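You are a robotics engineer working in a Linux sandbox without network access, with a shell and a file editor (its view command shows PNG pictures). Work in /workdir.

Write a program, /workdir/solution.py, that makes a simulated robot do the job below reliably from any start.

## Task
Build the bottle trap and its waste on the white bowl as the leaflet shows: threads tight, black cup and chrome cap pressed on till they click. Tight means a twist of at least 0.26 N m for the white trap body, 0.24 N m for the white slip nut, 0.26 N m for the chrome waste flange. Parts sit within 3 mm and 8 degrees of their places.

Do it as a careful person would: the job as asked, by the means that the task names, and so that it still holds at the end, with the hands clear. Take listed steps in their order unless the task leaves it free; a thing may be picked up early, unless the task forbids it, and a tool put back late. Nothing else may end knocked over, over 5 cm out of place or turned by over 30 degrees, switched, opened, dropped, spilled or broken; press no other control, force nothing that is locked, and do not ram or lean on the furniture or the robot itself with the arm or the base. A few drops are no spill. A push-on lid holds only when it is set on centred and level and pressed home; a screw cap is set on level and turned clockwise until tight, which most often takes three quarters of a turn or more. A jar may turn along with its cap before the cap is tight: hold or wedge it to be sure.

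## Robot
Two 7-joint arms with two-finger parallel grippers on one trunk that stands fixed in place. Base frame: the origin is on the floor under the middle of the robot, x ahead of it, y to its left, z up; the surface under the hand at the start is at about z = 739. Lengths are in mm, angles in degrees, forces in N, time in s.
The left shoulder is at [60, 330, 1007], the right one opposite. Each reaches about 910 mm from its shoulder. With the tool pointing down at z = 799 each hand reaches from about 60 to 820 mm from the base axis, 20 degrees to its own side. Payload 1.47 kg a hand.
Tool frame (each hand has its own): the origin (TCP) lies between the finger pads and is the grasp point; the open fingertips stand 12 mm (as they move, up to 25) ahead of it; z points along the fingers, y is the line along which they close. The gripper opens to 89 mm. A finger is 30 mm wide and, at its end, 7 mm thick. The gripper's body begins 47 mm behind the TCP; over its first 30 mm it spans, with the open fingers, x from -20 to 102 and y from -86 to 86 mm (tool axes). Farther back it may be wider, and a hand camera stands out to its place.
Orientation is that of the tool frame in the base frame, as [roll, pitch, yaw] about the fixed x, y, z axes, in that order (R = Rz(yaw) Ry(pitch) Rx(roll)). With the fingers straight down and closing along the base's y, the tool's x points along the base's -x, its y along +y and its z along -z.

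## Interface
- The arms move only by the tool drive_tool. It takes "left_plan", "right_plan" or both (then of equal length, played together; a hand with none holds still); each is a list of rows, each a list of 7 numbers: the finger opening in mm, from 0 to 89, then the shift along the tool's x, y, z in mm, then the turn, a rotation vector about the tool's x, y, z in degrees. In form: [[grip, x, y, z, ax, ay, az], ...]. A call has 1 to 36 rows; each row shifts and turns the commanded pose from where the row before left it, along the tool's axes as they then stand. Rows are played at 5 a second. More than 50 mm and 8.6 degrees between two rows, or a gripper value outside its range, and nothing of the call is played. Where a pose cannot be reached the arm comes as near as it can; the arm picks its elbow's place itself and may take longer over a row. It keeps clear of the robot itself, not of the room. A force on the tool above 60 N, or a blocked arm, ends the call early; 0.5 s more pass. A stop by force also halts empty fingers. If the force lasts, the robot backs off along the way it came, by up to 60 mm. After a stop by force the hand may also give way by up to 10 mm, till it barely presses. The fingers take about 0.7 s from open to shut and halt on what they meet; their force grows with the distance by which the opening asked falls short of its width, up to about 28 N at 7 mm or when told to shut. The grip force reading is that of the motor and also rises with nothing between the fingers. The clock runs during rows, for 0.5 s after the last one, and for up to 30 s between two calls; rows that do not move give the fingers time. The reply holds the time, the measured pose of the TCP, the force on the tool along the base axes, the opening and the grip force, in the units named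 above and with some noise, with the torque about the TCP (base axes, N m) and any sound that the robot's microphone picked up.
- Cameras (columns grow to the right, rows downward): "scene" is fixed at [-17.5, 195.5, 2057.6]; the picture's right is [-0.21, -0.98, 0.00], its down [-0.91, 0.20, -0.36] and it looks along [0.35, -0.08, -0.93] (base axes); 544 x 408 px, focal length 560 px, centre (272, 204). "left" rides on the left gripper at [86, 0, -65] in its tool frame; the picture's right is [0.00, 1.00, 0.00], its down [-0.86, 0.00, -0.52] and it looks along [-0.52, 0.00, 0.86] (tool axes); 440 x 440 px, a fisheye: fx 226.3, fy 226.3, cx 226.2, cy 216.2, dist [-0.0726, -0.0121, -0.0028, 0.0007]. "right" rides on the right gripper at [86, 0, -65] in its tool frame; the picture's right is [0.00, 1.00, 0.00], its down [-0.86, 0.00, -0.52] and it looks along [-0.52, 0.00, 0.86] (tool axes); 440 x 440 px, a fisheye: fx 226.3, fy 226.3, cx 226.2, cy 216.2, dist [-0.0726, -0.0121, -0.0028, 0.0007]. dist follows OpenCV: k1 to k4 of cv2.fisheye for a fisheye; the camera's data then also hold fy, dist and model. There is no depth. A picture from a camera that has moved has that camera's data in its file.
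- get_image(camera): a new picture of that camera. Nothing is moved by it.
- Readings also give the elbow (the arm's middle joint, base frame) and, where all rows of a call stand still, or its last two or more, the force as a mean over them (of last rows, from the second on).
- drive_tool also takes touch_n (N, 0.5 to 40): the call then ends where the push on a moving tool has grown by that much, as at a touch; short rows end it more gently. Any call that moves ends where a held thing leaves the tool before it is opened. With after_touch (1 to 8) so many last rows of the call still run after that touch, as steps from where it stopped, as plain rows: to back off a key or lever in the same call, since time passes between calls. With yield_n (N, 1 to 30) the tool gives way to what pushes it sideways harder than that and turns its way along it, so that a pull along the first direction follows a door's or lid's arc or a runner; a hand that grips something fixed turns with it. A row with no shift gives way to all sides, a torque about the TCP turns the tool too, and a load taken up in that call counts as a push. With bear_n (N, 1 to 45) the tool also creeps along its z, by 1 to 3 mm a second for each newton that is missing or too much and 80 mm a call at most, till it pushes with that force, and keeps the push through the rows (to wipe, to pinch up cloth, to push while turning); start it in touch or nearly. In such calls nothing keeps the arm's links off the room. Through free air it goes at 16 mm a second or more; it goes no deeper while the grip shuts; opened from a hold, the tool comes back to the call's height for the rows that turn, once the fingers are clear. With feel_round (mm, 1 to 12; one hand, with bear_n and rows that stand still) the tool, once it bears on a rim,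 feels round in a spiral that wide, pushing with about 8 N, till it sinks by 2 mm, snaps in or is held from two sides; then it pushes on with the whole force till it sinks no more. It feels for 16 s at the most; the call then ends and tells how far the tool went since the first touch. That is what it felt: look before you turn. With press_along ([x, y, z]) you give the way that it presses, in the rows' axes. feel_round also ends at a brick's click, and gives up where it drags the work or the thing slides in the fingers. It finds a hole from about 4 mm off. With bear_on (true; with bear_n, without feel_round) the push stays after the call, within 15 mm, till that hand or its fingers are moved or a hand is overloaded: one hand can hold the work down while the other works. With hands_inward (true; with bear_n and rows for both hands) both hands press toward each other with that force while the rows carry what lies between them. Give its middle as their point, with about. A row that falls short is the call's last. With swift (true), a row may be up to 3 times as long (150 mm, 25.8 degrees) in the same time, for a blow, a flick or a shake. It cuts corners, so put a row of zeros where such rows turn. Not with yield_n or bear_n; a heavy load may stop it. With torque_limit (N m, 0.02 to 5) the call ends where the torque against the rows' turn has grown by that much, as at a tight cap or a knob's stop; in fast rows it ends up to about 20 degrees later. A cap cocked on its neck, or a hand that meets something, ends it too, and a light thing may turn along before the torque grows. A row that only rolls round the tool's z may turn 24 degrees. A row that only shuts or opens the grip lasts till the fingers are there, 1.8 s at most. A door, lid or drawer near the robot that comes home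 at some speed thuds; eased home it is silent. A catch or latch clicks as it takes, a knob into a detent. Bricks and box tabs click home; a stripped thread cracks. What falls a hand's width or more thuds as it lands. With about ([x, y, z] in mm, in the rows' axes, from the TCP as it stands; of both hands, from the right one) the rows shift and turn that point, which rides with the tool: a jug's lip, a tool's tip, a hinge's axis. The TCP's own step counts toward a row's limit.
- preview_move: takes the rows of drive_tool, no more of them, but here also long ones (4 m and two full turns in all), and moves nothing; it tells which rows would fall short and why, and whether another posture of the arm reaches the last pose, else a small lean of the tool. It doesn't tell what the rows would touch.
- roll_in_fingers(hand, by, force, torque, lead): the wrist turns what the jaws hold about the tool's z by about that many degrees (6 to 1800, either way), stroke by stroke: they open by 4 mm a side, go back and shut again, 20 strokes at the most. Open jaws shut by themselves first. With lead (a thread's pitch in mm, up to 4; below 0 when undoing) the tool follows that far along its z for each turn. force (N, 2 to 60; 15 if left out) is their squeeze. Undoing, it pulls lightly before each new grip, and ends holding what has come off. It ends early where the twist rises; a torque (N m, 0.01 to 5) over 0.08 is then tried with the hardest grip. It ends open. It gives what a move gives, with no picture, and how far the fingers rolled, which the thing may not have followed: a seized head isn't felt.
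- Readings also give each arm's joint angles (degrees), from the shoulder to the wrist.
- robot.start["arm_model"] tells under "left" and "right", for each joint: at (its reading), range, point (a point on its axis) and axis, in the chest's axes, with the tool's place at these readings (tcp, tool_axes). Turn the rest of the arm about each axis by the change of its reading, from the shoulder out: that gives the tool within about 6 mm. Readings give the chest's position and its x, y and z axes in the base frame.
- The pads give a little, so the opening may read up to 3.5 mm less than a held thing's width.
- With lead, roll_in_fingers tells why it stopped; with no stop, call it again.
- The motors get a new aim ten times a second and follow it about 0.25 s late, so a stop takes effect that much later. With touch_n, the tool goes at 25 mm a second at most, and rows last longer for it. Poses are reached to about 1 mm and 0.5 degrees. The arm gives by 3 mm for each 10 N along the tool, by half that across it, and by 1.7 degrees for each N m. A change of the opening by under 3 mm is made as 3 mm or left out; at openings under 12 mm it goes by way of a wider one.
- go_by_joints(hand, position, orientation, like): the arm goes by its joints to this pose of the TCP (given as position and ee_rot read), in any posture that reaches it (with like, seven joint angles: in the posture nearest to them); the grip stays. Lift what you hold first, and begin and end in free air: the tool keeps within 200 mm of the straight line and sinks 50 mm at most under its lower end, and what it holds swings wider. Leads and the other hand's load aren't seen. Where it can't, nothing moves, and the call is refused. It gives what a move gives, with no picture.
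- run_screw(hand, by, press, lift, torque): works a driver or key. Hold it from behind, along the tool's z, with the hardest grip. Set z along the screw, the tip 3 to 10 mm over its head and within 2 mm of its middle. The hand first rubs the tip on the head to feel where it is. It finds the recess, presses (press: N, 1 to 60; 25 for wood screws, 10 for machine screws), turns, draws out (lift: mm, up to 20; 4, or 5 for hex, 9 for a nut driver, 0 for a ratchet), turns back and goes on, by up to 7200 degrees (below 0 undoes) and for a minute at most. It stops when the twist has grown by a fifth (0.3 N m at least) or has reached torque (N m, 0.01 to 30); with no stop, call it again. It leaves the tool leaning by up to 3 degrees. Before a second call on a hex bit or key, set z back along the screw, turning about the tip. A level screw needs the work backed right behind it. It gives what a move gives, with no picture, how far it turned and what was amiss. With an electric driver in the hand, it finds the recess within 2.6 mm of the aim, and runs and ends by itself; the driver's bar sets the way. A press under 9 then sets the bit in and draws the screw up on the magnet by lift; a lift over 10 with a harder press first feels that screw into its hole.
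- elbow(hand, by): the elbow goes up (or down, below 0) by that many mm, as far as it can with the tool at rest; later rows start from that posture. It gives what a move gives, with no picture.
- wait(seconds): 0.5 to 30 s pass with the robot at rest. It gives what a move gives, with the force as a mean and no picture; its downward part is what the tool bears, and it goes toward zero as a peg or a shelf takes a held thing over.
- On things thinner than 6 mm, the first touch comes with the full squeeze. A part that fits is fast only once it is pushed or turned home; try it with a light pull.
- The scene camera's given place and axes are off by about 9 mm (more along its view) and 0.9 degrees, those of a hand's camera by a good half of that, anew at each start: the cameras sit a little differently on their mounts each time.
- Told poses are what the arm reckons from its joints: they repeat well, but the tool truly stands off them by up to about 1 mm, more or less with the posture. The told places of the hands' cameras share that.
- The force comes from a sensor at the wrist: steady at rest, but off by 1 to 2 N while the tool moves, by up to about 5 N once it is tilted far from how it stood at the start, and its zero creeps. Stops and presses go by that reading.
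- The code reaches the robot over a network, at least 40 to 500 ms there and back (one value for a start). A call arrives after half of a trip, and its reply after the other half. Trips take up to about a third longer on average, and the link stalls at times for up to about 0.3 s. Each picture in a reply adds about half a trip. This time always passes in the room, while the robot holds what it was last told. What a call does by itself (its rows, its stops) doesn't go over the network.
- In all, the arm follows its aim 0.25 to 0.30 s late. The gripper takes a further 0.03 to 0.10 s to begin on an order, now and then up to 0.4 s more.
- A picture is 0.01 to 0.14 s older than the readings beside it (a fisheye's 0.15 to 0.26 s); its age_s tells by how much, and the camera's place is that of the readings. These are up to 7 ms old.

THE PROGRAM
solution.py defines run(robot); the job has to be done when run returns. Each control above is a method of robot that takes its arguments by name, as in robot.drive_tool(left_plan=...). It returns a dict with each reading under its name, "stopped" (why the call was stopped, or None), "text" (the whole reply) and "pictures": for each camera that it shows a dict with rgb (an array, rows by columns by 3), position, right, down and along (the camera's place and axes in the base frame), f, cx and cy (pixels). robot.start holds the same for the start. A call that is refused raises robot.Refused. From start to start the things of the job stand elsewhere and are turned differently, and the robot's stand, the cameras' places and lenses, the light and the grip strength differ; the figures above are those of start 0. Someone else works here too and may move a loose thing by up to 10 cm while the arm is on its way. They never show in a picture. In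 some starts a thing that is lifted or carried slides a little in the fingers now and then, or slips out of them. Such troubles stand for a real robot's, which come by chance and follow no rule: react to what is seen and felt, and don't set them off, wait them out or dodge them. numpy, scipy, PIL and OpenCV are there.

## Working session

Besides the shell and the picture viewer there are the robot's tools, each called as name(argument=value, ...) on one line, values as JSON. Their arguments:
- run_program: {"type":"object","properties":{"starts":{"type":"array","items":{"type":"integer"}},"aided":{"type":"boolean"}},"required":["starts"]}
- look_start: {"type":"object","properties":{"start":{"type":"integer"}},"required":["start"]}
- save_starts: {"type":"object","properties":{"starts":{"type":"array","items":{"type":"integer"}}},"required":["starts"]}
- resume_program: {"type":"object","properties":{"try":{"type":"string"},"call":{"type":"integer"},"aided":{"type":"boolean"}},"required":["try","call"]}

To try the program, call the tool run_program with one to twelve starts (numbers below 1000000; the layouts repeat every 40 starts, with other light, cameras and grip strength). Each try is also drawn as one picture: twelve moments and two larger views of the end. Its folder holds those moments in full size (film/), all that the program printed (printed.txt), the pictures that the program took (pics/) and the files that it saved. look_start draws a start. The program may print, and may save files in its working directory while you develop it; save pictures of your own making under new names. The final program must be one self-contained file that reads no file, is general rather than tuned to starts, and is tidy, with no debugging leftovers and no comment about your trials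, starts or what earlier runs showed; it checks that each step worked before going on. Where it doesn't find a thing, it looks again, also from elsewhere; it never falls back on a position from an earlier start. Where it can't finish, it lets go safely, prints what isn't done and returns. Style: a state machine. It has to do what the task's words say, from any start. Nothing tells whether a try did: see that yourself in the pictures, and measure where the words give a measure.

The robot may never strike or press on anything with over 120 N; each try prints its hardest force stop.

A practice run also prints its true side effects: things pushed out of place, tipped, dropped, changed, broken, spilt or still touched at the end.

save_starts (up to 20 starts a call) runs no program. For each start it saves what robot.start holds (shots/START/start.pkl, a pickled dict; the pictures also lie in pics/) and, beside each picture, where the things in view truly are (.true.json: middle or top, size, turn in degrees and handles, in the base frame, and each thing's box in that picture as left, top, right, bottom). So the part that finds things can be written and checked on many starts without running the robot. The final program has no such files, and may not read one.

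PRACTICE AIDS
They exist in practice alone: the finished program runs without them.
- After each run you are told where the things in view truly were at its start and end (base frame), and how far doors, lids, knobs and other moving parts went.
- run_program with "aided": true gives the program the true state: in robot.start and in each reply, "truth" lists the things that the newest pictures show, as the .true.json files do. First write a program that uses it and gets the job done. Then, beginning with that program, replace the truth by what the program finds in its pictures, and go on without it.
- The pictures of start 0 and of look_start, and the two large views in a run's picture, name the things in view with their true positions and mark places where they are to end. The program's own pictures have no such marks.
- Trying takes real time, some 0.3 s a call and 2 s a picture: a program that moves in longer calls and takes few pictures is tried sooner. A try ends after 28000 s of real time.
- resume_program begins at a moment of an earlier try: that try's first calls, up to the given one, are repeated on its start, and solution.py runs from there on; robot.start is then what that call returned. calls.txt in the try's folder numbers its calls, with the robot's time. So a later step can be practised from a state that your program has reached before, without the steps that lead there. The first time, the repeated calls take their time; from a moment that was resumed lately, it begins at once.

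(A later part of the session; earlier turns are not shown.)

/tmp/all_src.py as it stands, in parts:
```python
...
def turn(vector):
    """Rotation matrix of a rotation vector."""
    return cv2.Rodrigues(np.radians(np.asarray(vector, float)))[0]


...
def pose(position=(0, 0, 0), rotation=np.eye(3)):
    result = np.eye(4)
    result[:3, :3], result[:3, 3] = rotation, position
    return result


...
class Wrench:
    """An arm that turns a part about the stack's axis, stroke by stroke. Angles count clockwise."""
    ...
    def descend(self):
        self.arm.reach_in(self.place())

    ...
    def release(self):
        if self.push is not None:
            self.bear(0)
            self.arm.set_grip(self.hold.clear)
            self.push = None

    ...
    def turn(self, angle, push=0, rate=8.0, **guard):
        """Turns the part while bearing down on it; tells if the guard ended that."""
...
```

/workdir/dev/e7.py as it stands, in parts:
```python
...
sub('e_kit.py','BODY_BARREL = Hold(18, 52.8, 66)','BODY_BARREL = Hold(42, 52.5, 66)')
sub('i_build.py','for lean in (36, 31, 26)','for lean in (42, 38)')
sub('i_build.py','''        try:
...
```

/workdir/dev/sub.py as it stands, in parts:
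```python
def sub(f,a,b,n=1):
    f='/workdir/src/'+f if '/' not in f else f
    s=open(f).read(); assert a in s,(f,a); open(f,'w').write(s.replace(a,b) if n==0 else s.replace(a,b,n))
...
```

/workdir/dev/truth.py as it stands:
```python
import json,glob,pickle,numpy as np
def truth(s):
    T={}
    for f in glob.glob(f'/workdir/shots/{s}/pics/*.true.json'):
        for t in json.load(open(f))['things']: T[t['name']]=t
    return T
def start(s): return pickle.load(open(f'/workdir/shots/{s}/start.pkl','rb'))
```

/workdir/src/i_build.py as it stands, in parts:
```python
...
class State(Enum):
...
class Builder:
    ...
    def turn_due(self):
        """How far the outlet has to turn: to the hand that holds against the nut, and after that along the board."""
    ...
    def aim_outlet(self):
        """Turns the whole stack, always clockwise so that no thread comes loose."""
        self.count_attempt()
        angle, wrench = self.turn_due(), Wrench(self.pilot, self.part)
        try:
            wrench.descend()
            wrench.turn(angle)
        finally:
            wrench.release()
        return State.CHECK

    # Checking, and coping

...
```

```bash
cd /workdir && cat src/h_wrench.py && cat dev/mk.sh && ls runs | tail -30
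```

```text
# ---------------------------------------------------------------- screwing

class Wrench:
    """An arm that turns a part about the stack's axis, stroke by stroke. Angles count clockwise."""

    def __init__(self, pilot, part):
        self.part, self.hold, self.seat = part, part.twist, pilot.bench.on_stack(part.home)
        self.arm = pilot.nearer(pilot.bench.stack[0].middle)
        self.room = Room(pilot.bench, self.arm, [self.hold.clear], [part, *pilot.bench.stack])
        self.way_out = pilot.bench.way_over(part, self.hold)
        self.middle = heading(-self.arm.outward(self.seat[:3, 3]))
        self.lean, self.low, self.high = max(map(self._span, self.hold.leans), key=lambda span: span[2] - span[1])
        if self.high - self.low < 35:
            raise Setback(f"there is no room to turn the {part.name}")
        self.azimuth, self.push, self.zero = self.high, None, 0.0
        pilot.approach(self.arm, self.seat @ self.hold.tool(self.azimuth, self.lean), self.way_out, self.hold.clear)

    def _span(self, lean):
        """A lean, with the lowest and the highest azimuth between which the hand can turn at it."""
        def possible(azimuth):
            return self.room.cost(self.seat @ self.hold.tool(azimuth, lean), self.way_out) < 12

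        ways = [self.middle + sense * np.arange(0, 97 if lean else 145, 8) for sense in (-1, 1)]
        return lean, *([self.middle, *itertools.takewhile(possible, way)][-1] for way in ways)

    def place(self, ahead=0.0):
        """The tool's pose now, or some degrees further on."""
        height = np.interp(self.part.turned + ahead, [0, THREAD_TURN], [self.part.rest - self.part.home, 0])
        return shifted(self.seat, Z * height) @ self.hold.tool(self.azimuth - ahead, self.lean)

    def twist(self):
        """The torque about the axis, in N m."""
        lever = (self.arm.tool[:3, 3] - self.seat[:3, 3]) / 1000
        return (self.arm.read("wrist_torque") + np.cross(lever, self.arm.read("contact_force")))[2] - self.zero

    def descend(self):
        self.arm.reach_in(self.place())

    def change_hold(self, hold):
        self.release()
        self.hold = hold
        self.arm.set_grip(hold.clear)
        self.descend()

    def release(self):
        if self.push is not None:
            self.bear(0)
            self.arm.set_grip(self.hold.clear)
            self.push = None

    def go_round(self, azimuth):
        """Takes the open hand round the part to an azimuth."""
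        self.release()
        angle = self.azimuth - azimuth
        if abs(angle) > 0.5 and self.lean:
            self.arm.play([self.place(step) for step in self._steps(angle, 8)])
        elif abs(angle) > 0.5:
            self.arm.roll(angle)
        self.azimuth = azimuth

    @staticmethod
    def _steps(angle, rate):
        return np.linspace(0, angle, int(abs(angle) / rate + 1.999))[1:]

    def bear(self, push):
        """Grips the part and bears down on it with some force."""
        if self.push is None:
            self.zero += self.twist()
            self.arm.set_grip(0)
            self.push = 0
            if not self.arm.has(self.hold):
                raise Setback(f"the fingers have missed the {self.part.name}")
        if push != self.push:
            self.arm.move(self.arm.loaded(self.place(), push), 4)
            self.push = push

    def turn(self, angle, push=0, rate=8.0, **guard):
        """Turns the part while bearing down on it; tells if the guard ended that."""
        while abs(angle) > 1:
            start, end = (self.high, self.low)[::int(np.sign(angle))]
            if (self.azimuth - end) * np.sign(angle) < min(abs(angle), 30):
                self.go_round(start)
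            self.bear(push)
            stroke = min(angle, self.azimuth - end, key=abs)
            ending = self.arm.play([self.arm.loaded(self.place(step), push) for step in self._steps(stroke, rate)],
                                   **guard)
            if ending != "done":
                stroke = stroke / 2 + wrap(self.azimuth - heading(self.arm.tool[:3, 1]) + 90 - stroke / 2)
                self.push = 0
            angle, self.azimuth = angle - stroke, self.azimuth - stroke
            self.part.turned = max(self.part.turned + stroke, 0)
            self.part.pose = turned(self.part.pose, turn(-Z * stroke), self.seat[:3, 3])
            if ending == "felt":
                return True
        return False

    def run_on(self, push, beyond):
        """Screws the part on, slowly near the thread's end, till the twist rises or some way beyond that end."""
        if not self.turn(max(THREAD_TURN - 60 - self.part.turned, 0), push, torque_limit=0.13):
            self.turn(max(THREAD_TURN - self.part.turned, 0) + beyond, push, 2.5, torque_limit=0.1)
        elif self.part.turned < THREAD_TURN / 2:
            self.turn(-self.part.turned - 45, push)
            raise Setback(f"the thread of the {self.part.name} has jammed")

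    def nip(self, push, most):
        """Tightens in small steps till the twist is ample or the fingers slip; tells if the part is tight."""
        twists, steady = [0, 0], [0]
        while most > 0 and steady[-1] < self.part.torque + 0.11 and max(steady[:-6], default=0) < self.part.torque + 0.04:
            step = 1.5 if twists[-1] > 0.12 else 3.0
            self.turn(step, push)
            twists.append(self.twist())
            steady.append(min(twists[-2:]))
            most -= step
        return max(steady) > self.part.torque + 0.02


# mk.sh STOP_AT DEV_SETBACKS REAL_LIMIT  (no args: the clean program)
cd /workdir; cat src/*.py > solution.py
if [ -n "$1" ]; then cat dev/wrap.py >> solution.py; echo "STOP_AT,DEV_SETBACKS,REAL_LIMIT=$1,$2,$3" >> solution.py; fi
python3 -m py_compile solution.py && rm -rf __pycache__
022_start13
022_start17
022_start22
022_start24
022_start28
022_start3
022_start31
022_start36
022_start6
022_start9
023_start1
023_start3
023_start31
023_start6
024_start0
024_start1
024_start13
024_start21
024_start22
024_start24
024_start28
024_start3
024_start31
024_start36
024_start6
024_start9
025_start0
026_start6
027_start9
028_start9
```

```bash
cd /workdir && cat src/f_arm.py src/g_plan.py | head -c 29000
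```

```text
# -------------------------------------------------------------------- arms

PAD_GIVE = 0.025
MOST_GIVE = 38.0


class Setback(Exception):
    """A step didn't work out."""


class Refusal(Setback):
    """The robot has refused a call, and nothing has moved."""


class Link:
    """The robot's controls, with their latest readings and the number of clicks heard."""

    def __init__(self, robot):
        self.robot, self.readings, self.clicks = robot, robot.start, 0

    def call(self, control, **arguments):
        try:
            reply = getattr(self.robot, control)(**arguments)
        except self.robot.Refused as refusal:
            raise Refusal(f"{control} was refused: {refusal}") from refusal
        if "left_position" in reply:
            self.readings = reply
        self.clicks += any(line.startswith("heard") and ("snap" in line or "click" in line)
                           for line in reply["text"].splitlines())
        return reply


class Kinematics:
    """An arm's joints, for postures with the elbow up."""

    STIFFNESS = np.array([1.5, 1.5, 1.0, 1.0, 1.0, 0.8, 0.8]) * 1e6

    def __init__(self, model, chest):
        self.rest = np.array(model["at"])
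        self.low, self.high = np.array(model["range"]).T
        self.points = apply(chest, model["point"])
        self.axes = unit(model["axis"]) @ chest[:3, :3].T
        axes = Rotation.from_matrix(np.transpose(model["tool_axes"])).as_matrix()
        self.tool = chest @ pose(model["tcp"], axes)
        self.shoulder = self.points[0]

    def forward(self, joints):
        """The tool's pose, and each joint's place and axis."""
        rotation, shift, points, axes = np.eye(3), np.zeros(3), [], []
        for point, axis, angle in zip(self.points, self.axes, joints - self.rest):
            points.append(rotation @ point + shift)
            axes.append(rotation @ axis)
            rotation = rotation @ turn(axis * angle)
            shift = points[-1] - rotation @ point
        return pose(shift, rotation) @ self.tool, np.array(points), np.array(axes)

    def limbs(self, joints):
        """The wrist and the forearm as balls: their centres and radii."""
        tool, points, _ = self.forward(joints)
        centres = np.vstack([apply(tool, np.outer([-190, -220, -250], Z)), np.linspace(points[6], points[5], 4)[1:],
                             np.linspace(points[5], points[3], 9)[1:]])
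        return centres, np.where(np.arange(len(centres)) < 3, 46, 62)

    def hull(self, joints):
        """Groups of points that wrap the wrist and the forearm."""
        ball = unit(np.mgrid[-1:2, -1:2, -1:2].reshape(3, -1).T)
        return [centre + radius * ball for centre, radius in zip(*self.limbs(joints))]

    def give(self, joints, force):
        """The shift and the turn by which the tool yields to a force."""
        tool, points, axes = self.forward(joints)
        levers, along = tool[:3, 3] - points, tool[:3, 2]
        bends = axes * (np.sum(np.cross(levers, force) * axes, axis=1) / self.STIFFNESS)[:, None]
        shift = np.cross(bends, levers).sum(axis=0) + 0.15 * (force + along * (force @ along))
        return shift, np.degrees(bends.sum(axis=0))

    def strain(self, joints, margin=0):
        """How awkward a posture is; infinite near a joint's limit or the trunk, stretched out, or with a low wrist."""
        tool, points, _ = self.forward(joints)
        wrist, rise = points[5] - self.shoulder, points[5, 2] - tool[2, 3]
        spare = min(*joints - self.low, *self.high - joints, abs(joints[5]))
        if min(spare - 8, 642 - norm(wrist), norm(wrist[:2]) - 220, wrist[0] - 146, rise + 30) < margin:
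            return np.inf
        excesses = [(norm(wrist) - 560) / 50, (300 - norm(wrist[:2])) / 50, (220 - wrist[0]) / 50,
                    (joints[0] - 45) / 25, abs(joints[4]) / 80, (30 - abs(joints[5])) / 15, 0.7 * (joints[5] < 0),
                    (joints[5] - 100) / 30, abs(joints[6]) / 140]
        return np.sum(np.maximum(excesses, 0) ** 2)

    def solve(self, target, seed=None):
        """Joint angles for a pose, near a seed if there is one; or None."""
        wrist, sense = apply(target, -247 * Z) - self.shoulder, np.sign(self.axes[0, 2])
        if norm(wrist) > 755:
            return None
        roll = wrap(heading(swing(target[:3, 2], -Z) @ target[:3, 0]) - heading(wrist))
        joints = np.array([sense * heading(wrist), 20, 0, 90, 0, 70, -sense * roll] if seed is None else seed)
        free = [0, 1, 3, 4, 5, 6]
        for _ in range(25):
            tool, points, axes = self.forward(joints)
            error = np.r_[(target[:3, 3] - tool[:3, 3]) / 5, turn_vector(target @ inverse(tool))]
            if norm(error) < 0.05:
                if seed is None:
                    flipped = joints * [1, 1, 1, 1, 1, -1, 1] + [0, 0, 0, 0, 180, 0, 180]
                    seed = joints = min(wrap(joints), wrap(flipped), key=self.strain)
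                return joints if self.strain(joints) < np.inf and np.abs(joints - seed).max() < 30 else None
            slopes = np.hstack([np.cross(axes, tool[:3, 3] - points) * np.radians(1) / 5, axes])[free]
            step = np.linalg.solve(slopes @ slopes.T + 1e-3 * np.eye(6), slopes @ error)
            joints[free] += step * min(1, 25 / np.abs(step).max())
            joints[3] = max(joints[3], 35)
        return None


class Arm:
    """One arm: its readings, the pose that it was last told, what it carries, and its camera."""

    def __init__(self, link, name):
        self.link, self.name = link, name
        start = link.robot.start
        chest = pose(start["chest position"], np.transpose(start["chest axes"]))
        self.kinematics = Kinematics(start["arm_model"][name], chest)
        self.calibration = Calibration()
        self.side = np.sign(self.kinematics.shoulder[1])
        self.home = pose(self.kinematics.shoulder + [300, 110 * self.side, 80], turn(Z * (180 + 20 * self.side)) @ DOWN)
        self.aim, self.grip = self.tool, 89.0
        self.mate, self.load, self.retreat = None, None, None

    def read(self, what):
        return np.array(self.link.readings[f"{self.name}_{what}"], float)

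    @property
    def told_tool(self):
        return pose(self.read("position"), Rotation.from_euler("xyz", self.read("ee_rot"), degrees=True).as_matrix())

    @property
    def tool(self):
        return shifted(self.told_tool, self.calibration.offset)

    @property
    def joints(self):
        return self.read("joint angles")

    @property
    def gap(self):
        return float(self.read("finger_gap"))

    def hull(self):
        """Groups of points that wrap the hand, the wrist and the forearm."""
        shares = np.mgrid[0:1:5j, 0:1:5j, 0:1:6j].reshape(3, -1).T
        hand = [apply(self.tool, low + shares * (high - low)) for low, high in hand_boxes(self.gap)]
        return hand + self.kinematics.hull(self.joints)

    def has(self, hold):
        return abs(self.gap - hold.width) < 4

    def outward(self, point):
        return unit((point - self.kinematics.shoulder) * [1, 1, 0])

    def _ending(self, reply):
        """How a move ended: "done", "felt" at the touch or twist asked for, or "lost" as a thing left the tool."""
        stopped = reply["stopped"] or ""
        short = apart(self.aim, self.tool)[0] if "out of reach" in reply["text"] else 0
        for arm in (self, self.mate) if stopped else (self,) if short else ():
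            arm.aim = arm.tool
        if "left the tool" in stopped:
            return "lost"
        if "asked" in stopped:
            return "felt"
        if stopped or short > 20:
            raise Setback(f"the {self.name} arm didn't get there: {stopped or 'out of reach'}")
        return "done"

    def play(self, poses, **guard):
        """Plays one row for each pose, and tells how that ended."""
        for start in range(0, len(poses), 36):
            rows = []
            for target in poses[start:start + 36]:
                step = inverse(self.aim) @ target
                shift, twist = step[:3, 3].round(1), turn_vector(step).round(1)
                rows.append([float(value) for value in (self.grip, *shift, *twist)])
                self.aim = self.aim @ pose(shift, turn(twist))
            ending = self._ending(self.link.call("drive_tool", **{f"{self.name}_plan": rows}, **guard))
            if ending != "done":
                return ending
        return "done"

    def move(self, target, step=30.0, **guard):
        """Moves straight to a pose; tells if the guard ended the move."""
        for _ in range(6):
            distance, angle = apart(self.aim, target)
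            count = int(max(distance / step, angle / 8.2)) + 1
            ending = self.play([between(self.aim, target, (row + 1) / count) for row in range(count)], **guard)
            if ending != "lost":
                return ending == "felt"
        raise Setback(f"the {self.name} arm is stopped again and again")

    def feel(self, target, step=3.0, force=4):
        """Moves slowly toward a pose; tells if it touched something on the way."""
        return self.move(target, step, touch_n=force)

    def reach_in(self, target):
        """Moves slowly to a pose at which the open fingers are round a part."""
        if self.feel(target, 5) and self.feel(target) and apart(self.tool, target)[0] > 3.5:
            raise Setback(f"the {self.name} hand has met something on its way")

    def roll(self, angle):
        count = int(abs(angle) / 23) + 1
        self.play([self.aim @ pose(rotation=turn(Z * angle * (row + 1) / count)) for row in range(count)])

    def back_out(self):
        """Draws the arm back from its work, the way it came."""
        if self.retreat is not None:
            (place, direction), self.retreat = self.retreat, None
            distance = (place - self.aim[:3, 3]) @ direction
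            if distance > 1:
                self.move(shifted(self.aim, distance * direction), 14)

    def swing_to(self, target, joints):
        """Goes to a pose and posture with all joints turning steadily; a wide arc is taken in halves."""
        postures = np.linspace(self.joints, joints, 9)
        poses = np.array([self.kinematics.forward(posture)[0] for posture in postures])
        way = poses[:, :3, 3]
        is_short = np.abs(joints - self.joints).max() < 20
        if norm(way - np.linspace(way[0], way[-1], 9)).max() < 140 and way[:, 2].min() > min(way[::8, 2]) - 35:
            try:
                return self._swing(target, joints)
            except Refusal:
                if is_short:
                    raise
        self.swing_to(poses[4], postures[4])
        return self.swing_to(target, joints)

    def _swing(self, target, joints):
        angles = Rotation.from_matrix(target[:3, :3]).as_euler("xyz", degrees=True)
        for _ in range(3):
            reply = self.link.call("go_by_joints", hand=self.name, orientation=angles.tolist(), like=joints.tolist(),
                                   position=(target[:3, 3] - self.calibration.offset).tolist())
            self.aim = target
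            if self._ending(reply) != "lost" and np.abs(joints - self.joints).max() < 30:
                return
        raise Setback(f"the {self.name} arm doesn't take the posture that it is told")

    def loaded(self, target, push, against=Z):
        """The aim that keeps the tool at a pose while it pushes against some direction."""
        shift, bend = self.kinematics.give(self.joints, against)
        push = min(push, MOST_GIVE / norm(shift))
        return pose(target[:3, 3] - push * shift, turn(-push * bend) @ target[:3, :3])

    def bear(self, push, tool):
        """Pushes down from where it is, keeping over a pose; returns the force that it meets."""
        self.move(self.loaded(pose([*tool[:2, 3], self.tool[2, 3]], tool[:3, :3]), push), 4)
        if push >= FULL_FORCE and self.read("contact_force")[2] < 43:
            along = unit(self.aim[:3, 3] - self.tool[:3, 3]) @ self.aim[:3, :3]
            self.play([self.aim] * 4, bear_n=45, press_along=along.tolist())
        return self.read("contact_force")[2]

        if opening != self.grip:
            self.grip = opening
            self.move(self.aim)

    def settle(self):
        """Lets the unloaded arm come to rest; later moves are reckoned from where it then stands."""
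        self.link.call("wait", seconds=0.5)
        self.aim = self.tool

    def look(self):
        self.settle()
        picture = self.link.call("get_image", camera=self.name)["pictures"][self.name]
        return View(picture, self.told_tool, self.gap, self.calibration)


# ---------------------------------------------------------------- planning

TABLE = 739.0
FARTHEST = 680.0
STAND_OFF = 48.0
AZIMUTHS = range(0, 360, 15)


@dataclass
class Load:
    """A part in the fingers."""
    part: Part
    hold: Hold
    origin: np.ndarray   # the part's pose before it was taken
    grasp: np.ndarray    # the tool's pose on the part, as planned
    in_tool: np.ndarray  # the part's pose on the tool, as measured
    slack: float = 0.0   # how far it may hang below that


class Bench:
    """What is known of the work place."""

    def __init__(self):
        self.kit = make_kit()
        self.stack = self.kit[:1]
        self.level = TABLE + BOARD_THICKNESS
        self.board = None
        self.leaflet, self.peg = np.zeros((2, 1, 3))

    @property
    def loose(self):
        return self.kit[len(self.stack):]

    @property
    def highest(self):
        return max(self.stack, key=lambda part: part.home + part.shape.height)

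    def on_stack(self, height, yaw=0.0):
        """The pose on the stack's axis at a height above the board."""
        return pose([*self.highest.pose[:2, 3], self.level + height], turn(Z * yaw))

    def way_over(self, part, hold):
        """The shift that takes the fingertips from a hold on a built-in part to above the stack."""
        top = max(part.rest + part.shape.height, self.highest.home + self.highest.shape.height)
        return Z * (top + 28 - part.home - hold.height)

    def floor(self, points):
        """The height of the board or the table under some points."""
        if self.board is None:
            return self.level
        on_board = np.all(np.abs(apply(inverse(self.board), points)[..., :2]) < BOARD_HALF, axis=-1)
        return self.level - BOARD_THICKNESS * ~on_board

    def sites(self, parts):
        """The places that the leaflet and some parts take up."""
        sheet = self.leaflet[self.leaflet[:, 2] > self.level + 45]
        return [*sheet[::3], *(part.middle for part in parts if part.pose is not None)]

    def free_spots(self, part, near):
        """Places on the board with room for a part, the best first."""
        reach = BOARD_HALF - 55
        spots = apply(self.board, np.mgrid[-reach[0]:reach[0]:15, -reach[1]:reach[1] - 30:15, 0:1].reshape(3, -1).T)
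        others = [other for other in self.kit if other.pose is not None and other is not part]
        room = cKDTree(np.vstack([self.peg, *(other.skin for other in others)])[:, :2]).query(spots[:, :2])[0]
        bulky = [other.middle for other in others if other in self.stack or not other.shape.is_round]
        merit = (np.minimum(room, 80) + np.minimum(cKDTree(bulky).query(spots)[0], 180)
                 - 0.05 * norm(spots - near) - 0.1 * np.abs(spots[:, 0] - 480))
        chosen = []
        for spot in spots[np.argsort(-merit)]:
            if len(chosen) < 4 and all(norm(spot - other) > 50 for other in chosen):
                chosen.append(spot)
        return chosen


class Room:
    """The free space for one arm, with the fingers at some openings.

    The fingers and the load may touch the parts that are worked on.
    """

    def __init__(self, bench, arm, gaps, work=(), gone=(), obstacles=()):
        self.bench, self.arm = bench, arm
        self.boxes = np.concatenate([hand_boxes(gap) for gap in gaps])
        self.is_finger = self.boxes[:, 1, 2] > 0
        self.corners = np.array([list(itertools.product(*box.T)) for box in self.boxes])
        placed = [part for part in bench.kit if part.pose is not None and part not in gone]
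        self.work = np.concatenate([np.empty((0, 3))] + [part.skin for part in placed if part in work])
        others = [part.skin for part in placed if part not in work]
        self.things = cKDTree(np.concatenate([bench.leaflet, bench.peg, *others, *obstacles]))

    @staticmethod
    def _distance(boxes, points):
        points = points[np.all((points > boxes.min(axis=(0, 1)) - 30) & (points < boxes.max(axis=(0, 1)) + 30), axis=1)]
        outside = np.maximum(np.maximum(boxes[:, :1] - points, points - boxes[:, 1:]), 0)
        return np.sqrt(np.einsum("ijk,ijk->ij", outside, outside).min(initial=900))

    def _load_at(self, tool):
        load = self.arm.load
        if load is None:
            return np.empty((0, 3))
        points = apply(tool @ load.in_tool, load.part.shape.skin[::3])
        points[::2] -= Z * load.slack
        return points

    def clearance(self, tool, joints):
        """How far arm, hand and load keep from everything; no more than 30 mm is told."""
        limbs, radii = self.arm.kinematics.limbs(joints)
        corners, load = apply(tool, self.corners), self._load_at(tool)
        heights = (corners[..., 2] - self.bench.floor(corners)).min(axis=1)
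        return min(self._distance(self.boxes, apply(inverse(tool), self.things.data)),
                   8 * self._distance(self.boxes[~self.is_finger], apply(inverse(tool), self.work)),
                   np.where(self.is_finger, 12 * (heights + 2.5), heights).min(),
                   np.min(np.minimum(self.things.query(limbs)[0], limbs[:, 2] - self.bench.level) - radii),
                   self.things.query(load, distance_upper_bound=30)[0].min(initial=30))

    def headroom(self, tool):
        """How far hand and load are above the tallest of the loose parts."""
        points = np.vstack([*apply(tool, self.corners), self._load_at(tool)])
        return points[:, 2].min() - self.bench.level - TALLEST

    def cost(self, tool, way_out=np.zeros(3)):
        """How bad it is to work at a pose that is reached and left along a shift; infinite if it can't be done."""
        joints, strain, clearance = None, 0, np.inf
        for share in np.linspace(0, 1, int(norm(way_out) / 40 + 1.9)):
            there = shifted(tool, share * way_out)
            joints = self.arm.kinematics.solve(there, joints)
            if joints is None or (clearance := min(clearance, self.clearance(there, joints))) < 3:
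                return np.inf
            strain = max(strain, self.arm.kinematics.strain(joints, 4))
        travel, slant = np.abs(joints - self.arm.joints).max(), tool[2, 1]
        return strain + (max(0, 25 - clearance) / 10) ** 2 + (4 * slant) ** 2 + travel / 300

    def exits(self, tool, joints):
        """Places in free air that straight moves join to a pose: the distance, the pose and the joints of each."""
        least = min(self.clearance(tool, joints) - 2, 8)
        back = -self.arm.outward(tool[:3, 3])
        overhead = tool[:3, 3] + 80 * Z
        away = unit((overhead - self.things.data[self.things.query(overhead)[1]]) * [1, 1, 0])
        for detour, direction in enumerate(unit([Z, Z + back, Z + away, -tool[:3, 2], Z - back, back])):
            posture, wanted = joints, 20 * bool(detour)
            for distance in range(0, 321, 20):
                there = shifted(tool, distance * direction)
                posture = self.arm.kinematics.solve(there, posture) if distance else joints
                if posture is None or (clearance := self.clearance(there, posture)) < least:
                    break
                if distance >= wanted and clearance > 18 and self.headroom(there) > 10:
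                    yield distance + 15 * detour, there, posture
                    wanted = distance + 60

    def can_swing(self, start, end, margin, headroom):
        """If the way from one posture to another is clear, with all joints turning steadily."""
        forward = self.arm.kinematics.forward
        a, b = forward(start)[0][:3, 3], forward(end)[0][:3, 3]
        count = int(norm(a - b) / 20 + np.abs(end - start).max() / 7) + 2
        for share in sorted(np.linspace(0, 1, count + 1), key=lambda share: abs(share - 0.5)):
            joints = start + share * (end - start)
            tool = forward(joints)[0]
            if (tool[0, 3] > max(a[0] + 40, b[0] + 40, FARTHEST) or self.headroom(tool) < headroom
                    or self.clearance(tool, joints) < margin):
                return False
        return True


class Pilot:
    """Takes the arms to their places and to viewpoints, round everything that is known."""

    def __init__(self, link, bench):
        self.bench = bench
        self.arms = left, right = [Arm(link, name) for name in HANDS]
        left.mate, right.mate = right, left
        self.random, self.variety = np.random.default_rng(0), 0.0

    def nearer(self, point):
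        return min(self.arms, key=lambda arm: norm(point - arm.kinematics.shoulder))

    def best(self, room, poses, way_out=np.zeros(3), back=0):
        """The least cost among poses that are left by a shift or backward, and that pose.

        After a setback, chance has a say.
        """
        options = [(room.cost(tool, way_out - back * tool[:3, 2]) + self.variety * self.random.random(), tool)
                   for tool in poses]
        for cost, tool in sorted(options, key=first):
            stand_off = shifted(tool, way_out - back * tool[:3, 2])
            joints = room.arm.kinematics.solve(stand_off) if cost < np.inf else None
            if joints is not None and any(room.exits(stand_off, joints)):
                return cost, tool
        return np.inf, None

    def choose(self, purpose, *arguments, **options):
        cost, tool = self.best(*arguments, **options)
        if cost == np.inf:
            raise Setback(f"there is no way to {purpose}")
        return tool

    def go(self, arm, target, opening=None, alone=True):
        """Takes an arm to a pose in free air, where it arrives with some opening."""
        if alone:
            self.park(arm.mate)
        arm.back_out()
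        gaps = arm.gap, arm.gap if opening is None else opening
        leaving, both, arriving = (Room(self.bench, arm, some, obstacles=arm.mate.hull())
                                   for some in (gaps[:1], gaps, gaps[1:]))
        goal = arm.kinematics.solve(target)
        if goal is None:
            raise Setback(f"the {arm.name} arm doesn't reach there")
        if apart(arm.tool, target)[0] < 160 and both.can_swing(arm.joints, goal, 12, -TALLEST):
            stops = [(target, goal)]
        else:
            (way_up, _), *stops = self._route(both, leaving.exits(arm.aim, arm.joints), arriving.exits(target, goal))
            if apart(arm.aim, way_up)[0] > 1:
                arm.move(way_up)
        arm.set_grip(arm.grip if opening is None else opening)
        for there, joints in stops:
            if np.abs(joints - arm.joints).max() > 3:
                arm.swing_to(there, joints)
        if max(apart(arm.aim, target)) > 0.3:
            arm.move(target, 16)

    @staticmethod
    def _route(room, starts, ends):
        """Poses and postures from one of some places to one of others, by way of the arm's home if need be."""
        home = 0, room.arm.home, room.arm.kinematics.solve(room.arm.home)
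        clear = {}

        def is_clear(a, b):
            if (id(a), id(b)) not in clear:
                clear[id(a), id(b)] = room.can_swing(a[2], b[2], 15, 0)
            return clear[id(a), id(b)]

        pairs = sorted(itertools.product(starts, ends), key=lambda pair: pair[0][0] + pair[1][0])
        for route in pairs + [(start, home, end) for start, end in pairs]:
            if all(map(is_clear, route, route[1:])):
                return [stop[1:] for stop in route]
        raise Setback(f"there is no clear way for the {room.arm.name} arm")

    def approach(self, arm, tool, way_out, opening=None, alone=True):
        """Takes an arm to a stand-off from its work, to which it will also draw back."""
        self.go(arm, shifted(tool, way_out), opening, alone)
        arm.retreat = tool[:3, 3] + way_out, unit(way_out)

    def park(self, arm):
        if apart(arm.tool, arm.home)[0] > 20:
            self.go(arm, arm.home, alone=False)

    def look_at(self, arm, point, distance, views=()):
        """A view of a point from about some distance before the TCP, from another side than the views so far."""
        outward = arm.outward(point)
        room, options = Room(self.bench, arm, [arm.gap]), []
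        for further, lean in itertools.product((0, 50, 110, 180), (0, 15, -15, 30, 45, 60)):
            penalty = further / 50 + abs(lean) / 25
            if penalty < min(options, key=first, default=[np.inf])[0]:
                rotations = [turn(np.cross(outward, Z) * lean) @ turn(Z * yaw) @ DOWN for yaw in AZIMUTHS[::2]]
                poses = [pose(point - rotation[:, 2] * (distance + further), rotation) for rotation in rotations]
                wanted = 75 * np.arctan2(CAMERA[0], distance + further - CAMERA[2])
                cost, tool = self.best(room, [tool for tool in poses if all(
                    angle_between(apply(tool, CAMERA) - point, view.eye - point) > wanted for view in views)])
                options.append((cost + penalty, tool))
        cost, tool = min(options, key=first)
        if cost == np.inf:
            raise Setback("there is no viewpoint within reach")
        self.go(arm, tool)
        return arm.look()

    def look_down(self, arm, eyes):
        """Views straight down, from as near to each of some places as the camera gets."""
        views = []
        for eye in eyes:
            room, outward = Room(self.bench, arm, [0]), arm.outward(eye)
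            rotations = [turn(Z * (heading(outward) + 180 + yaw)) @ DOWN @ turn(Y * lean)
                         for yaw, lean in ((0, 31), (0, 15), (50, 20), (-50, 20), (140, 15), (-140, 15))]
            for shift in (0, 60 * outward, -60 * outward, 80 * Z, -130 * outward, 130 * outward):
                cost, tool = self.best(room, [pose(eye + shift - rotation @ CAMERA, rotation) for rotation in rotations])
                if cost < 4:
                    self.go(arm, tool, 0)
                    views.append(arm.look())
                    break
        return views
```

```bash
cd /workdir && cat src/e_kit.py src/a_geom.py; cat dev/wrap.py
```

```text
# ----------------------------------------------------------------- the kit

@dataclass(frozen=True)
class Hold:
    """A way to have the fingers on a part, in that part's frame."""
    height: float        # up to which the fingers reach along its axis
    width: float         # the opening at which they are on it
    clear: float         # the opening with which they come and go
    grip: float = 0.0    # the opening that is asked for to hold it
    depth: float = 7.0   # how far behind their ends its axis crosses them; None: at their foremost corner
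    leans: tuple = (0, 10, 20, -10, 30, -20, 45, -45, 60, -60, 75, 86, -75, -86)

    def tool(self, azimuth, lean):
        """The tool's pose; a positive lean lifts the camera."""
        rotation = turn(Z * azimuth) @ DOWN @ turn(Y * lean)
        tip = fingertip(self.width)
        corner = rotation @ [-12 * np.sign(lean * (90 - abs(lean))), 0, tip - 3]
        on_axis = corner if self.depth is None else rotation[:, 2] * (tip - self.depth)
        return pose([*-on_axis[:2], self.height - corner[2] + 3 * np.sign(90 - abs(lean))], rotation)


@dataclass(eq=False)
class Part:
    """A part of the kit. Its frame is at its foot, with z up as it is built in."""
    name: str
    shape: Shape
    tint: tuple             # see View.tints
    tilts: tuple            # at which it can lie about, the most usual first
    holds: tuple = ()       # to carry it
    entry: float = 0.0      # heights above the board: where it meets the stack,
    rest: float = 0.0       # where it comes to rest by itself,
    home: float = 0.0       # and where it belongs
    press: Hold = None      # to press it home,
    forces: tuple = ()      # with these forces in turn
    clicks: bool = False
    twist: Hold = None      # to screw it home,
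    torque: float = 0.0     # to this torque at least
    pose: np.ndarray = None  # where it is, if that is known
    turned: float = 0.0     # how far it has been screwed on

    @property
    def middle(self):
        return apply(self.pose, self.shape.middle)

    @property
    def skin(self):
        return apply(self.pose, self.shape.skin)


def lathed(*section):
    return Shape(Lathe(section))


def from_inside(height, grip, lean):
    """A soft ring is carried on spread fingers, upright or on their corners."""
    return Hold(height, grip, 0, grip, None, (lean,))


def from_above(height, gap):
    return Hold(height, gap, gap, gap, None, (0, 5, 10, 15, 20, 25))


def from_below(height, width):
    """For a part that stands on its head."""
    return Hold(height, width, width + 16, leans=(135, -135, 120, -120))


def wedge_pose(side, lean):
    """The tool's pose on the bowl as the corners of the half open fingers meet its wall from some side."""
    rotation = turn(Z * 180) @ DOWN @ turn(-Y * lean)
    return pose(rotation=turn(Z * side)) @ pose([16, 0, 28] - rotation @ [-14, 0, fingertip(WEDGE_GAP) - 1], rotation)


WEDGE_GAP = 43.0
FULL_FORCE = 60.0
BOARD_HALF = np.array([320.0, 150.0])
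BOARD_THICKNESS = 9.0
BOWL_ON_BOARD = 45 * Y
TALLEST = 99.0
THREAD_TURN = 1120.0
HOLDER = lathed((27.5, 0), (35, 0), (35, 10), (27.5, 10))
PEG = lathed((0, 0), (12, 0), (12, 16), (0, 16)).skin + [-115, 79, 0]
OUTLET = Lathe([(0, 22), (16.3, 22), (16.3, 45), (17.6, 45), (17.6, 57.3), (14.4, 57.3), (14, 27), (0, 27)],
               pose(Z * 38, turn(Y * 90)))
BODY_BARREL = Hold(42, 52.5, 66)
OUTLET_HOLD = Hold(32.7, 34.4, 56, leans=(40, 45, 30, 20))
CUP_HOLD = Hold(4, 47.6, 70, depth=10, leans=(-78,))


def make_kit():
    """The parts, in the leaflet's order."""
    return [
        Part("white trap bowl", lathed((0, 0), (27.2, 0), (27.1, 43), (25.8, 56), (24.3, 56), (24.1, 3), (0, 3)),
             (0, 0, -0.1), (0,), press=from_above(56, 38), forces=(8,)),
        Part("green bowl seal", lathed((21.1, 0), (22.7, 0), (23.7, 6.7), (25.9, 6.9), (26, 9), (21.2, 9)),
             (-0.6, -0.3, -0.25), (0, 17), (from_inside(2, 19, 0), from_inside(2.5, 31, 45)),
             56, 54.3, 50, from_above(9, 41), (12, 20, 30, 40, 48, 54)),
        Part("white trap body",
             Shape(Lathe([(27.6, 0), (29.3, 0), (29.6, 15.3), (26.4, 19), (26, 58.6), (20.9, 64.7), (20.7, 84),
                          (17.2, 84), (16.5, 14), (26.3, 14)]), OUTLET),
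             (0, 0, 0.3), (95, -95, 107, -107, 84, -84, 119, -119, 0),
             (Hold(66, 41.5, 62, depth=10), Hold(98, 41.5, 62, depth=10, leans=(100, -100, 115, -115)),
              Hold(17, 59, 74, depth=10, leans=(95, -95, 110, -110, 125, -125))),
             59, 52, 44.3, twist=Hold(65, 41.5, 54, leans=(0, 10, 20)), torque=0.26),
        Part("grey inlet pipe",
             lathed((14, 0), (16.1, 0), (16, 82.3), (16.3, 82.3), (16.3, 90.3), (16, 90.3), (16, 95), (13.7, 95)),
             (0, 0.05, -0.35), (0, 90, 180), (Hold(75, 31.8, 48, depth=10), from_below(20, 31.8)),
             128.3, 124.5, 98, from_above(95, 21), (20, 28, 36, 44, 52)),
        Part("blue cone washer", lathed((16.7, 0), (19.4, 0), (20.8, 3), (20.9, 9), (16.1, 9)),
             (-0.48, 0.4, -0.1), (0, 20), (from_inside(2, 20, 45),),
             193.3, 187.8, 125.3, from_above(9, 36), (12, 22, 32)),
        Part("white slip nut",
             lathed((22.4, 0), (24.6, 0), (24.8, 18.3), (23.6, 20), (16.6, 20), (17.1, 16.7), (21.7, 16.7)),
             (0, 0, 0.2), (0, 17, 90, 180), (Hold(7, 49.5, 64), from_below(15, 49.5)),
             193.3, 126, 118.3, twist=Hold(8, 49.5, 62, leans=(0, 10, 20)), torque=0.24),
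        Part("black waste cup",
             lathed((17.2, 0), (19.5, 0), (19.7, 12), (23.9, 18.5), (24.2, 41.3), (26, 41.5), (25.9, 46), (21.4, 46),
                    (20.5, 18), (17, 15)),
             (0, 0.05, -1.15), (0, 80, 180), (Hold(32, 51.2, 66, depth=10), from_below(37, 47.6)),
             193.3, 176.4, 174.8, from_above(46, 39), (18, 28, 38, 46, 53, FULL_FORCE), clicks=True),
        Part("yellow basin gasket", lathed((26.5, 0), (28.9, 0), (28.9, 11), (20.9, 11), (20.7, 4.5), (26.5, 4.5)),
             (0.2, -1, 0.2), (0, 17), (from_inside(3.3, 19, 0), from_inside(3.8, 30.5, 45)),
             220.8, 218, 216.5, from_above(11, 42), (15, 25, 35, 45, 52)),
        Part("chrome waste flange",
             lathed((14, 0), (18.8, 0), (19.5, 24.5), (28.5, 24.5), (28.9, 31), (19.8, 32), (17.7, 28.7),
                    (17.3, 3.7), (13.5, 3.5)),
             (0, 0.05, -0.3), (0, 20, 68, 180), (Hold(23, 57.6, 72), from_below(18, 38)),
             227.9, 208, 202.3, twist=Hold(27, 57.6, 70, leans=(0, 5, 10, 15, 20)), torque=0.26),
        Part("teal hair catcher",
             lathed((0, 0), (16.6, 0), (16.8, 20), (14.4, 20), (14.8, 3), (4, 3), (3.8, 44), (0, 44)),
             (-0.85, 0.13, -0.15), (0, 20, 90, 118), (Hold(31, 8, 26),),
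             234, 205.5, 205.5, from_above(44, 0), (8,)),
        Part("chrome waste cap",
             lathed((4.5, 0), (8.3, 0), (8.3, 11.5), (25.3, 11.8), (25.8, 15.3), (15, 18), (0, 19), (0, 10), (4.5, 10)),
             (0, 0, 0), (0, 35, 65, 180), (Hold(7, 51.9, 66), from_below(10, 16.6)),
             249.5, 241.3, 239.8, from_above(19, 0), (18, 28, 38, 46, 53, FULL_FORCE), clicks=True),
    ]


"""Builds the bottle trap on its bowl, part by part, in the leaflet's order.

The parts are known by their shapes. The hand cameras are calibrated on the
bowl, and find each part by fitting its outline: on the table, in the fingers
and on the stack. Lengths are in mm, angles in degrees, poses 4 x 4 matrices.
"""
import itertools
from dataclasses import dataclass
from enum import Enum, auto
from functools import partial
from typing import NamedTuple

import cv2
import numpy as np
from scipy.optimize import linear_sum_assignment
from scipy.spatial import cKDTree
from scipy.spatial.transform import Rotation

# ---------------------------------------------------------------- geometry

X, Y, Z = np.eye(3)
DOWN = np.diag([-1.0, 1.0, -1.0])
HANDS = ("left", "right")
CAMERA = np.array([86.0, 0.0, -65.0])


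def first(items):
    return items[0]


def norm(v):
    return np.linalg.norm(v, axis=-1)


def unit(v):
    v = np.asarray(v, float)
    return v / (norm(v)[..., None] + 1e-12)


def turn(vector):
    """Rotation matrix of a rotation vector."""
    return cv2.Rodrigues(np.radians(np.asarray(vector, float)))[0]


def turn_vector(matrix):
    return Rotation.from_matrix(matrix[:3, :3]).as_rotvec(degrees=True)


def swing(a, b):
    """The smallest rotation that takes direction a to direction b."""
    axis = np.cross(a, b)
    if norm(axis) < 1e-9:
        axis = np.cross(a, X if abs(a[0]) < 0.9 else Y)
    return turn(unit(axis) * angle_between(a, b))


def angle_between(a, b):
    return np.degrees(np.arccos(np.clip(unit(a) @ unit(b), -1, 1)))


def heading(v):
    return np.degrees(np.arctan2(v[1], v[0]))


def wrap(angle):
    return (angle + 180) % 360 - 180


def pose(position=(0, 0, 0), rotation=np.eye(3)):
    result = np.eye(4)
    result[:3, :3], result[:3, 3] = rotation, position
    return result


def inverse(p):
    return pose(-p[:3, 3] @ p[:3, :3], p[:3, :3].T)


def apply(p, points):
    return np.asarray(points, float) @ p[:3, :3].T + p[:3, 3]


def shifted(p, shift):
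    return pose(p[:3, 3] + shift, p[:3, :3])


def turned(p, rotation, about):
    """Pose p after a rotation about a point, both in p's parent frame."""
    return pose(about - rotation @ about, rotation) @ p


def tilt_of(p):
    return angle_between(p[:3, 2], Z)


def upright(p):
    """The rotation of a pose, with its tilt taken out."""
    return swing(p[:3, 2], Z) @ p[:3, :3]


def between(a, b, share):
    rotation = a[:3, :3] @ turn(share * turn_vector(inverse(a) @ b))
    return pose(a[:3, 3] + share * (b[:3, 3] - a[:3, 3]), rotation)


def apart(a, b):
    """Distance and angle from one pose to another."""
    return norm(a[:3, 3] - b[:3, 3]), norm(turn_vector(inverse(a) @ b))


def fingertip(gap):
    """How far the fingertips stand ahead of the TCP at an opening."""
    return -30.3 + np.sqrt(55.0 ** 2 - (gap / 2 - 9.4) ** 2)


def finger_boxes(gap):
    """The fingers and their links as boxes, each two corners in the tool's frame."""
    half, tip = gap / 2, fingertip(gap)
    finger = np.array([[[-15, half, tip - 40], [15, half + 7, tip]],
                       [[-10, half, tip - 45], [10, half + 16, tip - 8]],
                       [[-19, half + 2, tip - 66], [19, half + 27, tip - 38]],
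                       [[-14, 30, -77], [14, max(half + 45, 64), tip - 52]]])
    return np.concatenate([finger, np.sort(finger * [1, -1, 1], axis=1)])


def hand_boxes(gap):
    """The fingers, and with them the gripper's body, the box on its back, and the camera on its strut."""
    return np.concatenate([finger_boxes(gap), [
        [[-28, -55, -77], [28, 55, -47]], [[-39, -55, -170], [39, 55, -77]], [[-62, -20, -113], [-39, 20, -75]],
        [[39, -14, -118], [80, 14, -73]], [[68, -18, -95], [106, 18, -56]]]])




# ================= DEV WRAPPER =================
import os,re,sys,time,pickle,traceback
np.set_printoptions(precision=1,suppress=True,linewidth=200)
_STD=('time_s','left_','right_','chest','left joints','right joints')
class Stop(Exception): pass
class Rec:
    def __init__(s,robot):
        s.r=robot; s.Refused=robot.Refused; s.start=robot.start; s.T={}; s.n=0; s.t=0; s.t0=time.time()
        for t in robot.start.get('truth') or []: s.T[t['name']]=t
    def __getattr__(s,k):
        def f(**kw):
            if time.time()-s.t0>REAL_LIMIT: raise Stop('real time')
            r=getattr(s.r,k)(**kw); s.n+=1; s.t=r.get('time_s',s.t)
            for t in r.get('truth') or []: s.T[t['name']]=t
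            ex=[l[:100] for l in r['text'].split('\n') if not l.startswith(_STD) and l!='taken' and 'stops so far' not in l]
            h=kw.get('hand') or ('left' if 'left_plan' in kw else 'right' if 'right_plan' in kw else None)
            if h:
                rows=kw.get(h+'_plan'); g=lambda w:np.array(r[h+'_'+w]); fr=sys._getframe(2); names=[]
                while fr and len(names)<2:
                    if fr.f_code.co_name not in('play','move','_swing','swing_to','w','feel','<lambda>'): names.append(fr.f_code.co_name)
                    fr=fr.f_back
                print('    .',s.n,'%.0fs'%s.t,h[0],'<'.join(names),len(rows) if rows else 'J',g('position'),'F',g('contact_force'),'Tz %.2f'%g('wrist_torque')[2],'g',r[h+'_finger_gap'],'' if rows else 'dq%.0f'%np.abs(g('joint angles')-kw['like']).max(),'j3=%.0f'%g('joint angles')[2],*[e.replace('the force on the tool changed by as much as was asked','TOUCH').split(';')[0] for e in ex])
            elif ex and k!='wait' or any('heard' in e for e in ex): print('    .',s.n,k,ex)
            return r
        return f
def _short(p): return p.name.split()[-1] if p else '-'
def snapshot(B,state,rec):
    import copy
    k=B.bench.kit; ix=lambda p:p and k.index(p); d=B.destination
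    return copy.deepcopy(dict(state=state,n=rec.n,t=rec.t,bench={a:getattr(B.bench,a) for a in('level','board','leaflet','peg')},stack=len(B.bench.stack),parts=[(p.pose,p.turned) for p in k],
      arms=[dict(cal=vars(a.calibration),aim=a.aim,grip=a.grip,retreat=a.retreat,load=a.load and dict(vars(a.load),part=ix(a.load.part),hold=a.load.part.holds.index(a.load.hold))) for a in B.pilot.arms],
      arm=B.pilot.arms.index(B.arm),part=ix(B.part),own={a:getattr(B,a) for a in('setbacks','attempts','surveys','is_on_stack')},clicks=B.link.clicks,dest=d and (d[0].name,*d[1:])))
def restore(B,s,rec):
    k=B.bench.kit; vars(B.bench).update(s['bench']); B.bench.stack=k[:s['stack']]; vars(B).update(s['own']); rec.n=s['n']; rec.t=s['t']
    for p,(w,t) in zip(k,s['parts']): p.pose,p.turned=w,t
    for a,d in zip(B.pilot.arms,s['arms']):
        vars(a.calibration).update(d['cal']); a.aim=a.tool if d['aim'] is None else d['aim']; a.grip=a.gap if d['grip'] is None else d['grip']; a.retreat=d['retreat']; l=d['load']
        a.load=l and Load(**dict(l,part=k[l['part']],hold=k[l['part']].holds[l['hold']]))
    B.arm=B.pilot.arms[s['arm']]; B.part=s['part'] and k[s['part']]; B.link.clicks=s['clicks']; B.pilot.variety=.5*B.setbacks
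    if s['dest']: B.destination=Destination(State[s['dest'][0]],*s['dest'][1:])
    B.calibrate=lambda:(EXPERIMENT(B,rec),State[s['state'].upper()])[1]
RESUME=[]
def EXPERIMENT(B,rec): pass
def run(robot):
    out=sys.stdout; sys.stdout=open('log.txt','w',buffering=1); rec=Rec(robot); B=Builder(rec); notes=[]; shots=[]; snaps=[]; G=globals()
    if robot.start['time_s']>0: restore(B,min(RESUME,key=lambda s:abs(s['t']-robot.start['time_s'])),rec)
    def tru(p,W=None):
        t=rec.T.get(p.name); b=rec.T.get('white trap bowl')
        if not t: return ''
        s='true '+str(t['centre'])+' z%.0f yaw%.0f t%d'%(t['foot_top_z'][0]-B.bench.level,t['yaw'],t['tilt'])
        if W is not None: s+=' err '+str(apply(W,p.shape.middle+X*14*(p is B.body))-t['centre'])+' t%.1f yaw%.0f'%(tilt_of(W),heading(W[:3,0]))
        if p in(B.body,B.nut) and b: s+=' bowl yaw%.0f t%d body yaw%.0f'%(b['yaw'],b['tilt'],rec.T[B.body.name]['yaw'])
        return s
    def spy(owner,name,say):
        f=owner[name] if isinstance(owner,dict) else getattr(owner,name)
        def w(*a,**k):
            r=f(*a,**k); say(r,*a); return r
        owner.__setitem__(name,w) if isinstance(owner,dict) else setattr(owner,name,w)
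    def look(v,a):
        shots.append(dict(n=rec.n,state=B.state,part=B.part and B.part.name,arm=a.name,rgb=v.rgb.astype(np.uint8),view={k:x for k,x in vars(v).items() if k not in('rgb','calibration')},cal=vars(a.calibration),T=dict(rec.T),gap=a.gap,load=a.load and a.load.in_tool.copy(),poses={p.name:None if p.pose is None else p.pose.copy() for p in B.bench.kit},level=B.bench.level))
    spy(Arm,'look',look)
    def fit(r,p,*a):
        fr=sys._getframe(2); c=fr.f_code.co_name
        if c=='<genexpr>': c=fr.f_back.f_code.co_name
        if c in('see_load','is_at','find_on_stack','see_outlet'): print('   fit',c,_short(p),'%.2f'%r[0],'moved',r[1][:3,3]-a[1][:3,3],tru(p,r[1]))
    spy(G,'rated_fit',fit)
    spy(G,'refine',lambda r,p,*a:sys._getframe(2).f_code.co_name!='sightings' and print('   refine',_short(p),'%.2f'%r[0],tru(p,r[1])))
    spy(G,'fit_pose',lambda r,sh,v,g,*a:sys._getframe(2).f_code.co_name in('set_on','see_stack') and print('   support %.2f'%r[1],r[0][:3,3]-g[:3,3],tru(B.bench.highest,r[0])))
    spy(G,'fit_mount',lambda r,b,v,*a:print('   mount %.2f'%r[0],v[0].calibration.mount[:3,3],turn_vector(v[0].calibration.mount),tru(b,pose(r[1]))))
    spy(G,'find_board',lambda r,*a:print('   board',r[0][:3,3],heading(r[0][:3,0]),r[1],rec.T.get('trap parts board')))
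    spy(G,'find_leaflet',lambda r,*a:print('   leaflet',r.mean(0),heading(r[-1]-r[28]),norm(r[-1]-r[28]),rec.T.get('trap leaflet')))
    spy(G,'find_parts',lambda r,parts,*a:[print('   found' if p in r else '   MISSING',_short(p),tru(p,r.get(p)) or p in r and (r[p][:3,3],tilt_of(r[p]))) for p in parts])
    spy(G,'find_outlet',lambda r,*a:print('   outlet %.2f yaw %.0f'%r,tru(B.body)))
    spy(Wrench,'__init__',lambda r,w,*a:print('   wrench',w.arm.name,w.lean,w.low,w.high))
    spy(Wrench,'twist',lambda r,w:print('   twist %.2f turned %.0f'%(r,w.part.turned)))
    spy(B,'press_home',lambda r,p,*a:print('   pressed',_short(p),'%.1f'%(r-p.home),'clicks',B.link.clicks))
    for st in State:
        def w(name=st.name.lower(),f=getattr(B,st.name.lower())):
            snaps.append(snapshot(B,name,rec)); B.state=name; print('==',name,_short(B.part),rec.n,'%.0fs'%rec.t,'real %.0f'%(time.time()-rec.t0))
            if name=='choose' and len(B.bench.stack)>=STOP_AT: raise Stop('stop at')
            try: r=f()
            except Setback as e:
                notes.append(f'{name}({_short(B.part)})@{rec.n}: {e}'[:150])
                if len(notes)>=DEV_SETBACKS: print(e); raise Stop('setbacks')
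                raise
            if name=='grasp' and B.arm.load: l=B.arm.load; print('   load',B.arm.name,'lean %.0f'%(angle_between(l.grasp[:3,2],-Z)*np.sign(l.grasp[2,0])),r)
            return r
        setattr(B,st.name.lower(),w)
    end='END'
    try: B.run()
    except Stop as e: end=str(e)
    except Exception: traceback.print_exc(file=sys.stdout); end='CRASH '+traceback.format_exc()[-300:]
    pickle.dump(shots,open('shots.pkl','wb')); pickle.dump(snaps,open('snaps.pkl','wb'))
    msg=f'{end} built {len(B.bench.stack)-1} t={rec.t:.0f} real={time.time()-rec.t0:.0f} '+' | '.join(notes); print('RESULT',msg); sys.stdout=out; print(msg)
```

```bash
cd /workdir/dev && cat > /tmp/e.py <<'E'
from sub import *
sub('i_build.py','''        angle, wrench = self.turn_due(), Wrench(self.pilot, self.part)
        try:
            wrench.descend()
            wrench.turn(angle)
        finally:
            wrench.release()
        return State.CHECK''','''        angle, wrench = self.turn_due(), Wrench(self.pilot, self.part)
        aimed = self.body.pose @ pose(rotation=turn(-Z * angle))
        try:
            wrench.descend()
            wrench.turn(angle)
        finally:
            wrench.release()
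        self.body.pose = aimed
        return State.CHECK''')
E
cat sub.py; PYTHONPATH=. python3 /tmp/e.py; sh mk.sh 12 6 6000; OMP_NUM_THREADS=1 timeout 500 python3 mock.py 20 27 35 2>&1 | tail -20
```

```text
def sub(f,a,b,n=1):
    f='/workdir/src/'+f if '/' not in f else f
    s=open(f).read(); assert a in s,(f,a); open(f,'w').write(s.replace(a,b) if n==0 else s.replace(a,b,n))
def cut(f,a,b,new):
    "replaces from a up to (not including) b"
    f='/workdir/src/'+f
    s=open(f).read(); i=s.index(a); j=s.index(b,i+1) if b else len(s); open(f,'w').write(s[:i]+new+s[j:])
20 OK cpu 39 t 990 calls 687 pics 106 seal:r0 pipe:r0* body:l75 - pipe:l0 washer:l45 nut:l10 cup:l-9 gasket:r0 flange:l0 catcher:l10 cap:l0
27 OK cpu 32 t 980 calls 664 pics 102 seal:r0 body:l86 - pipe:l0 washer:l45 nut:l0 cup:l0 gasket:r0 flange:r0 catcher:l10 cap:r0
35 OK cpu 45 t 1166 calls 763 pics 102 seal:l0 body:l-44 - W38/6.5/d-24 pipe:l20 washer:l45 nut:l10 cup:r30 gasket:r45 flange:l20 catcher:l30 cap:r30
```

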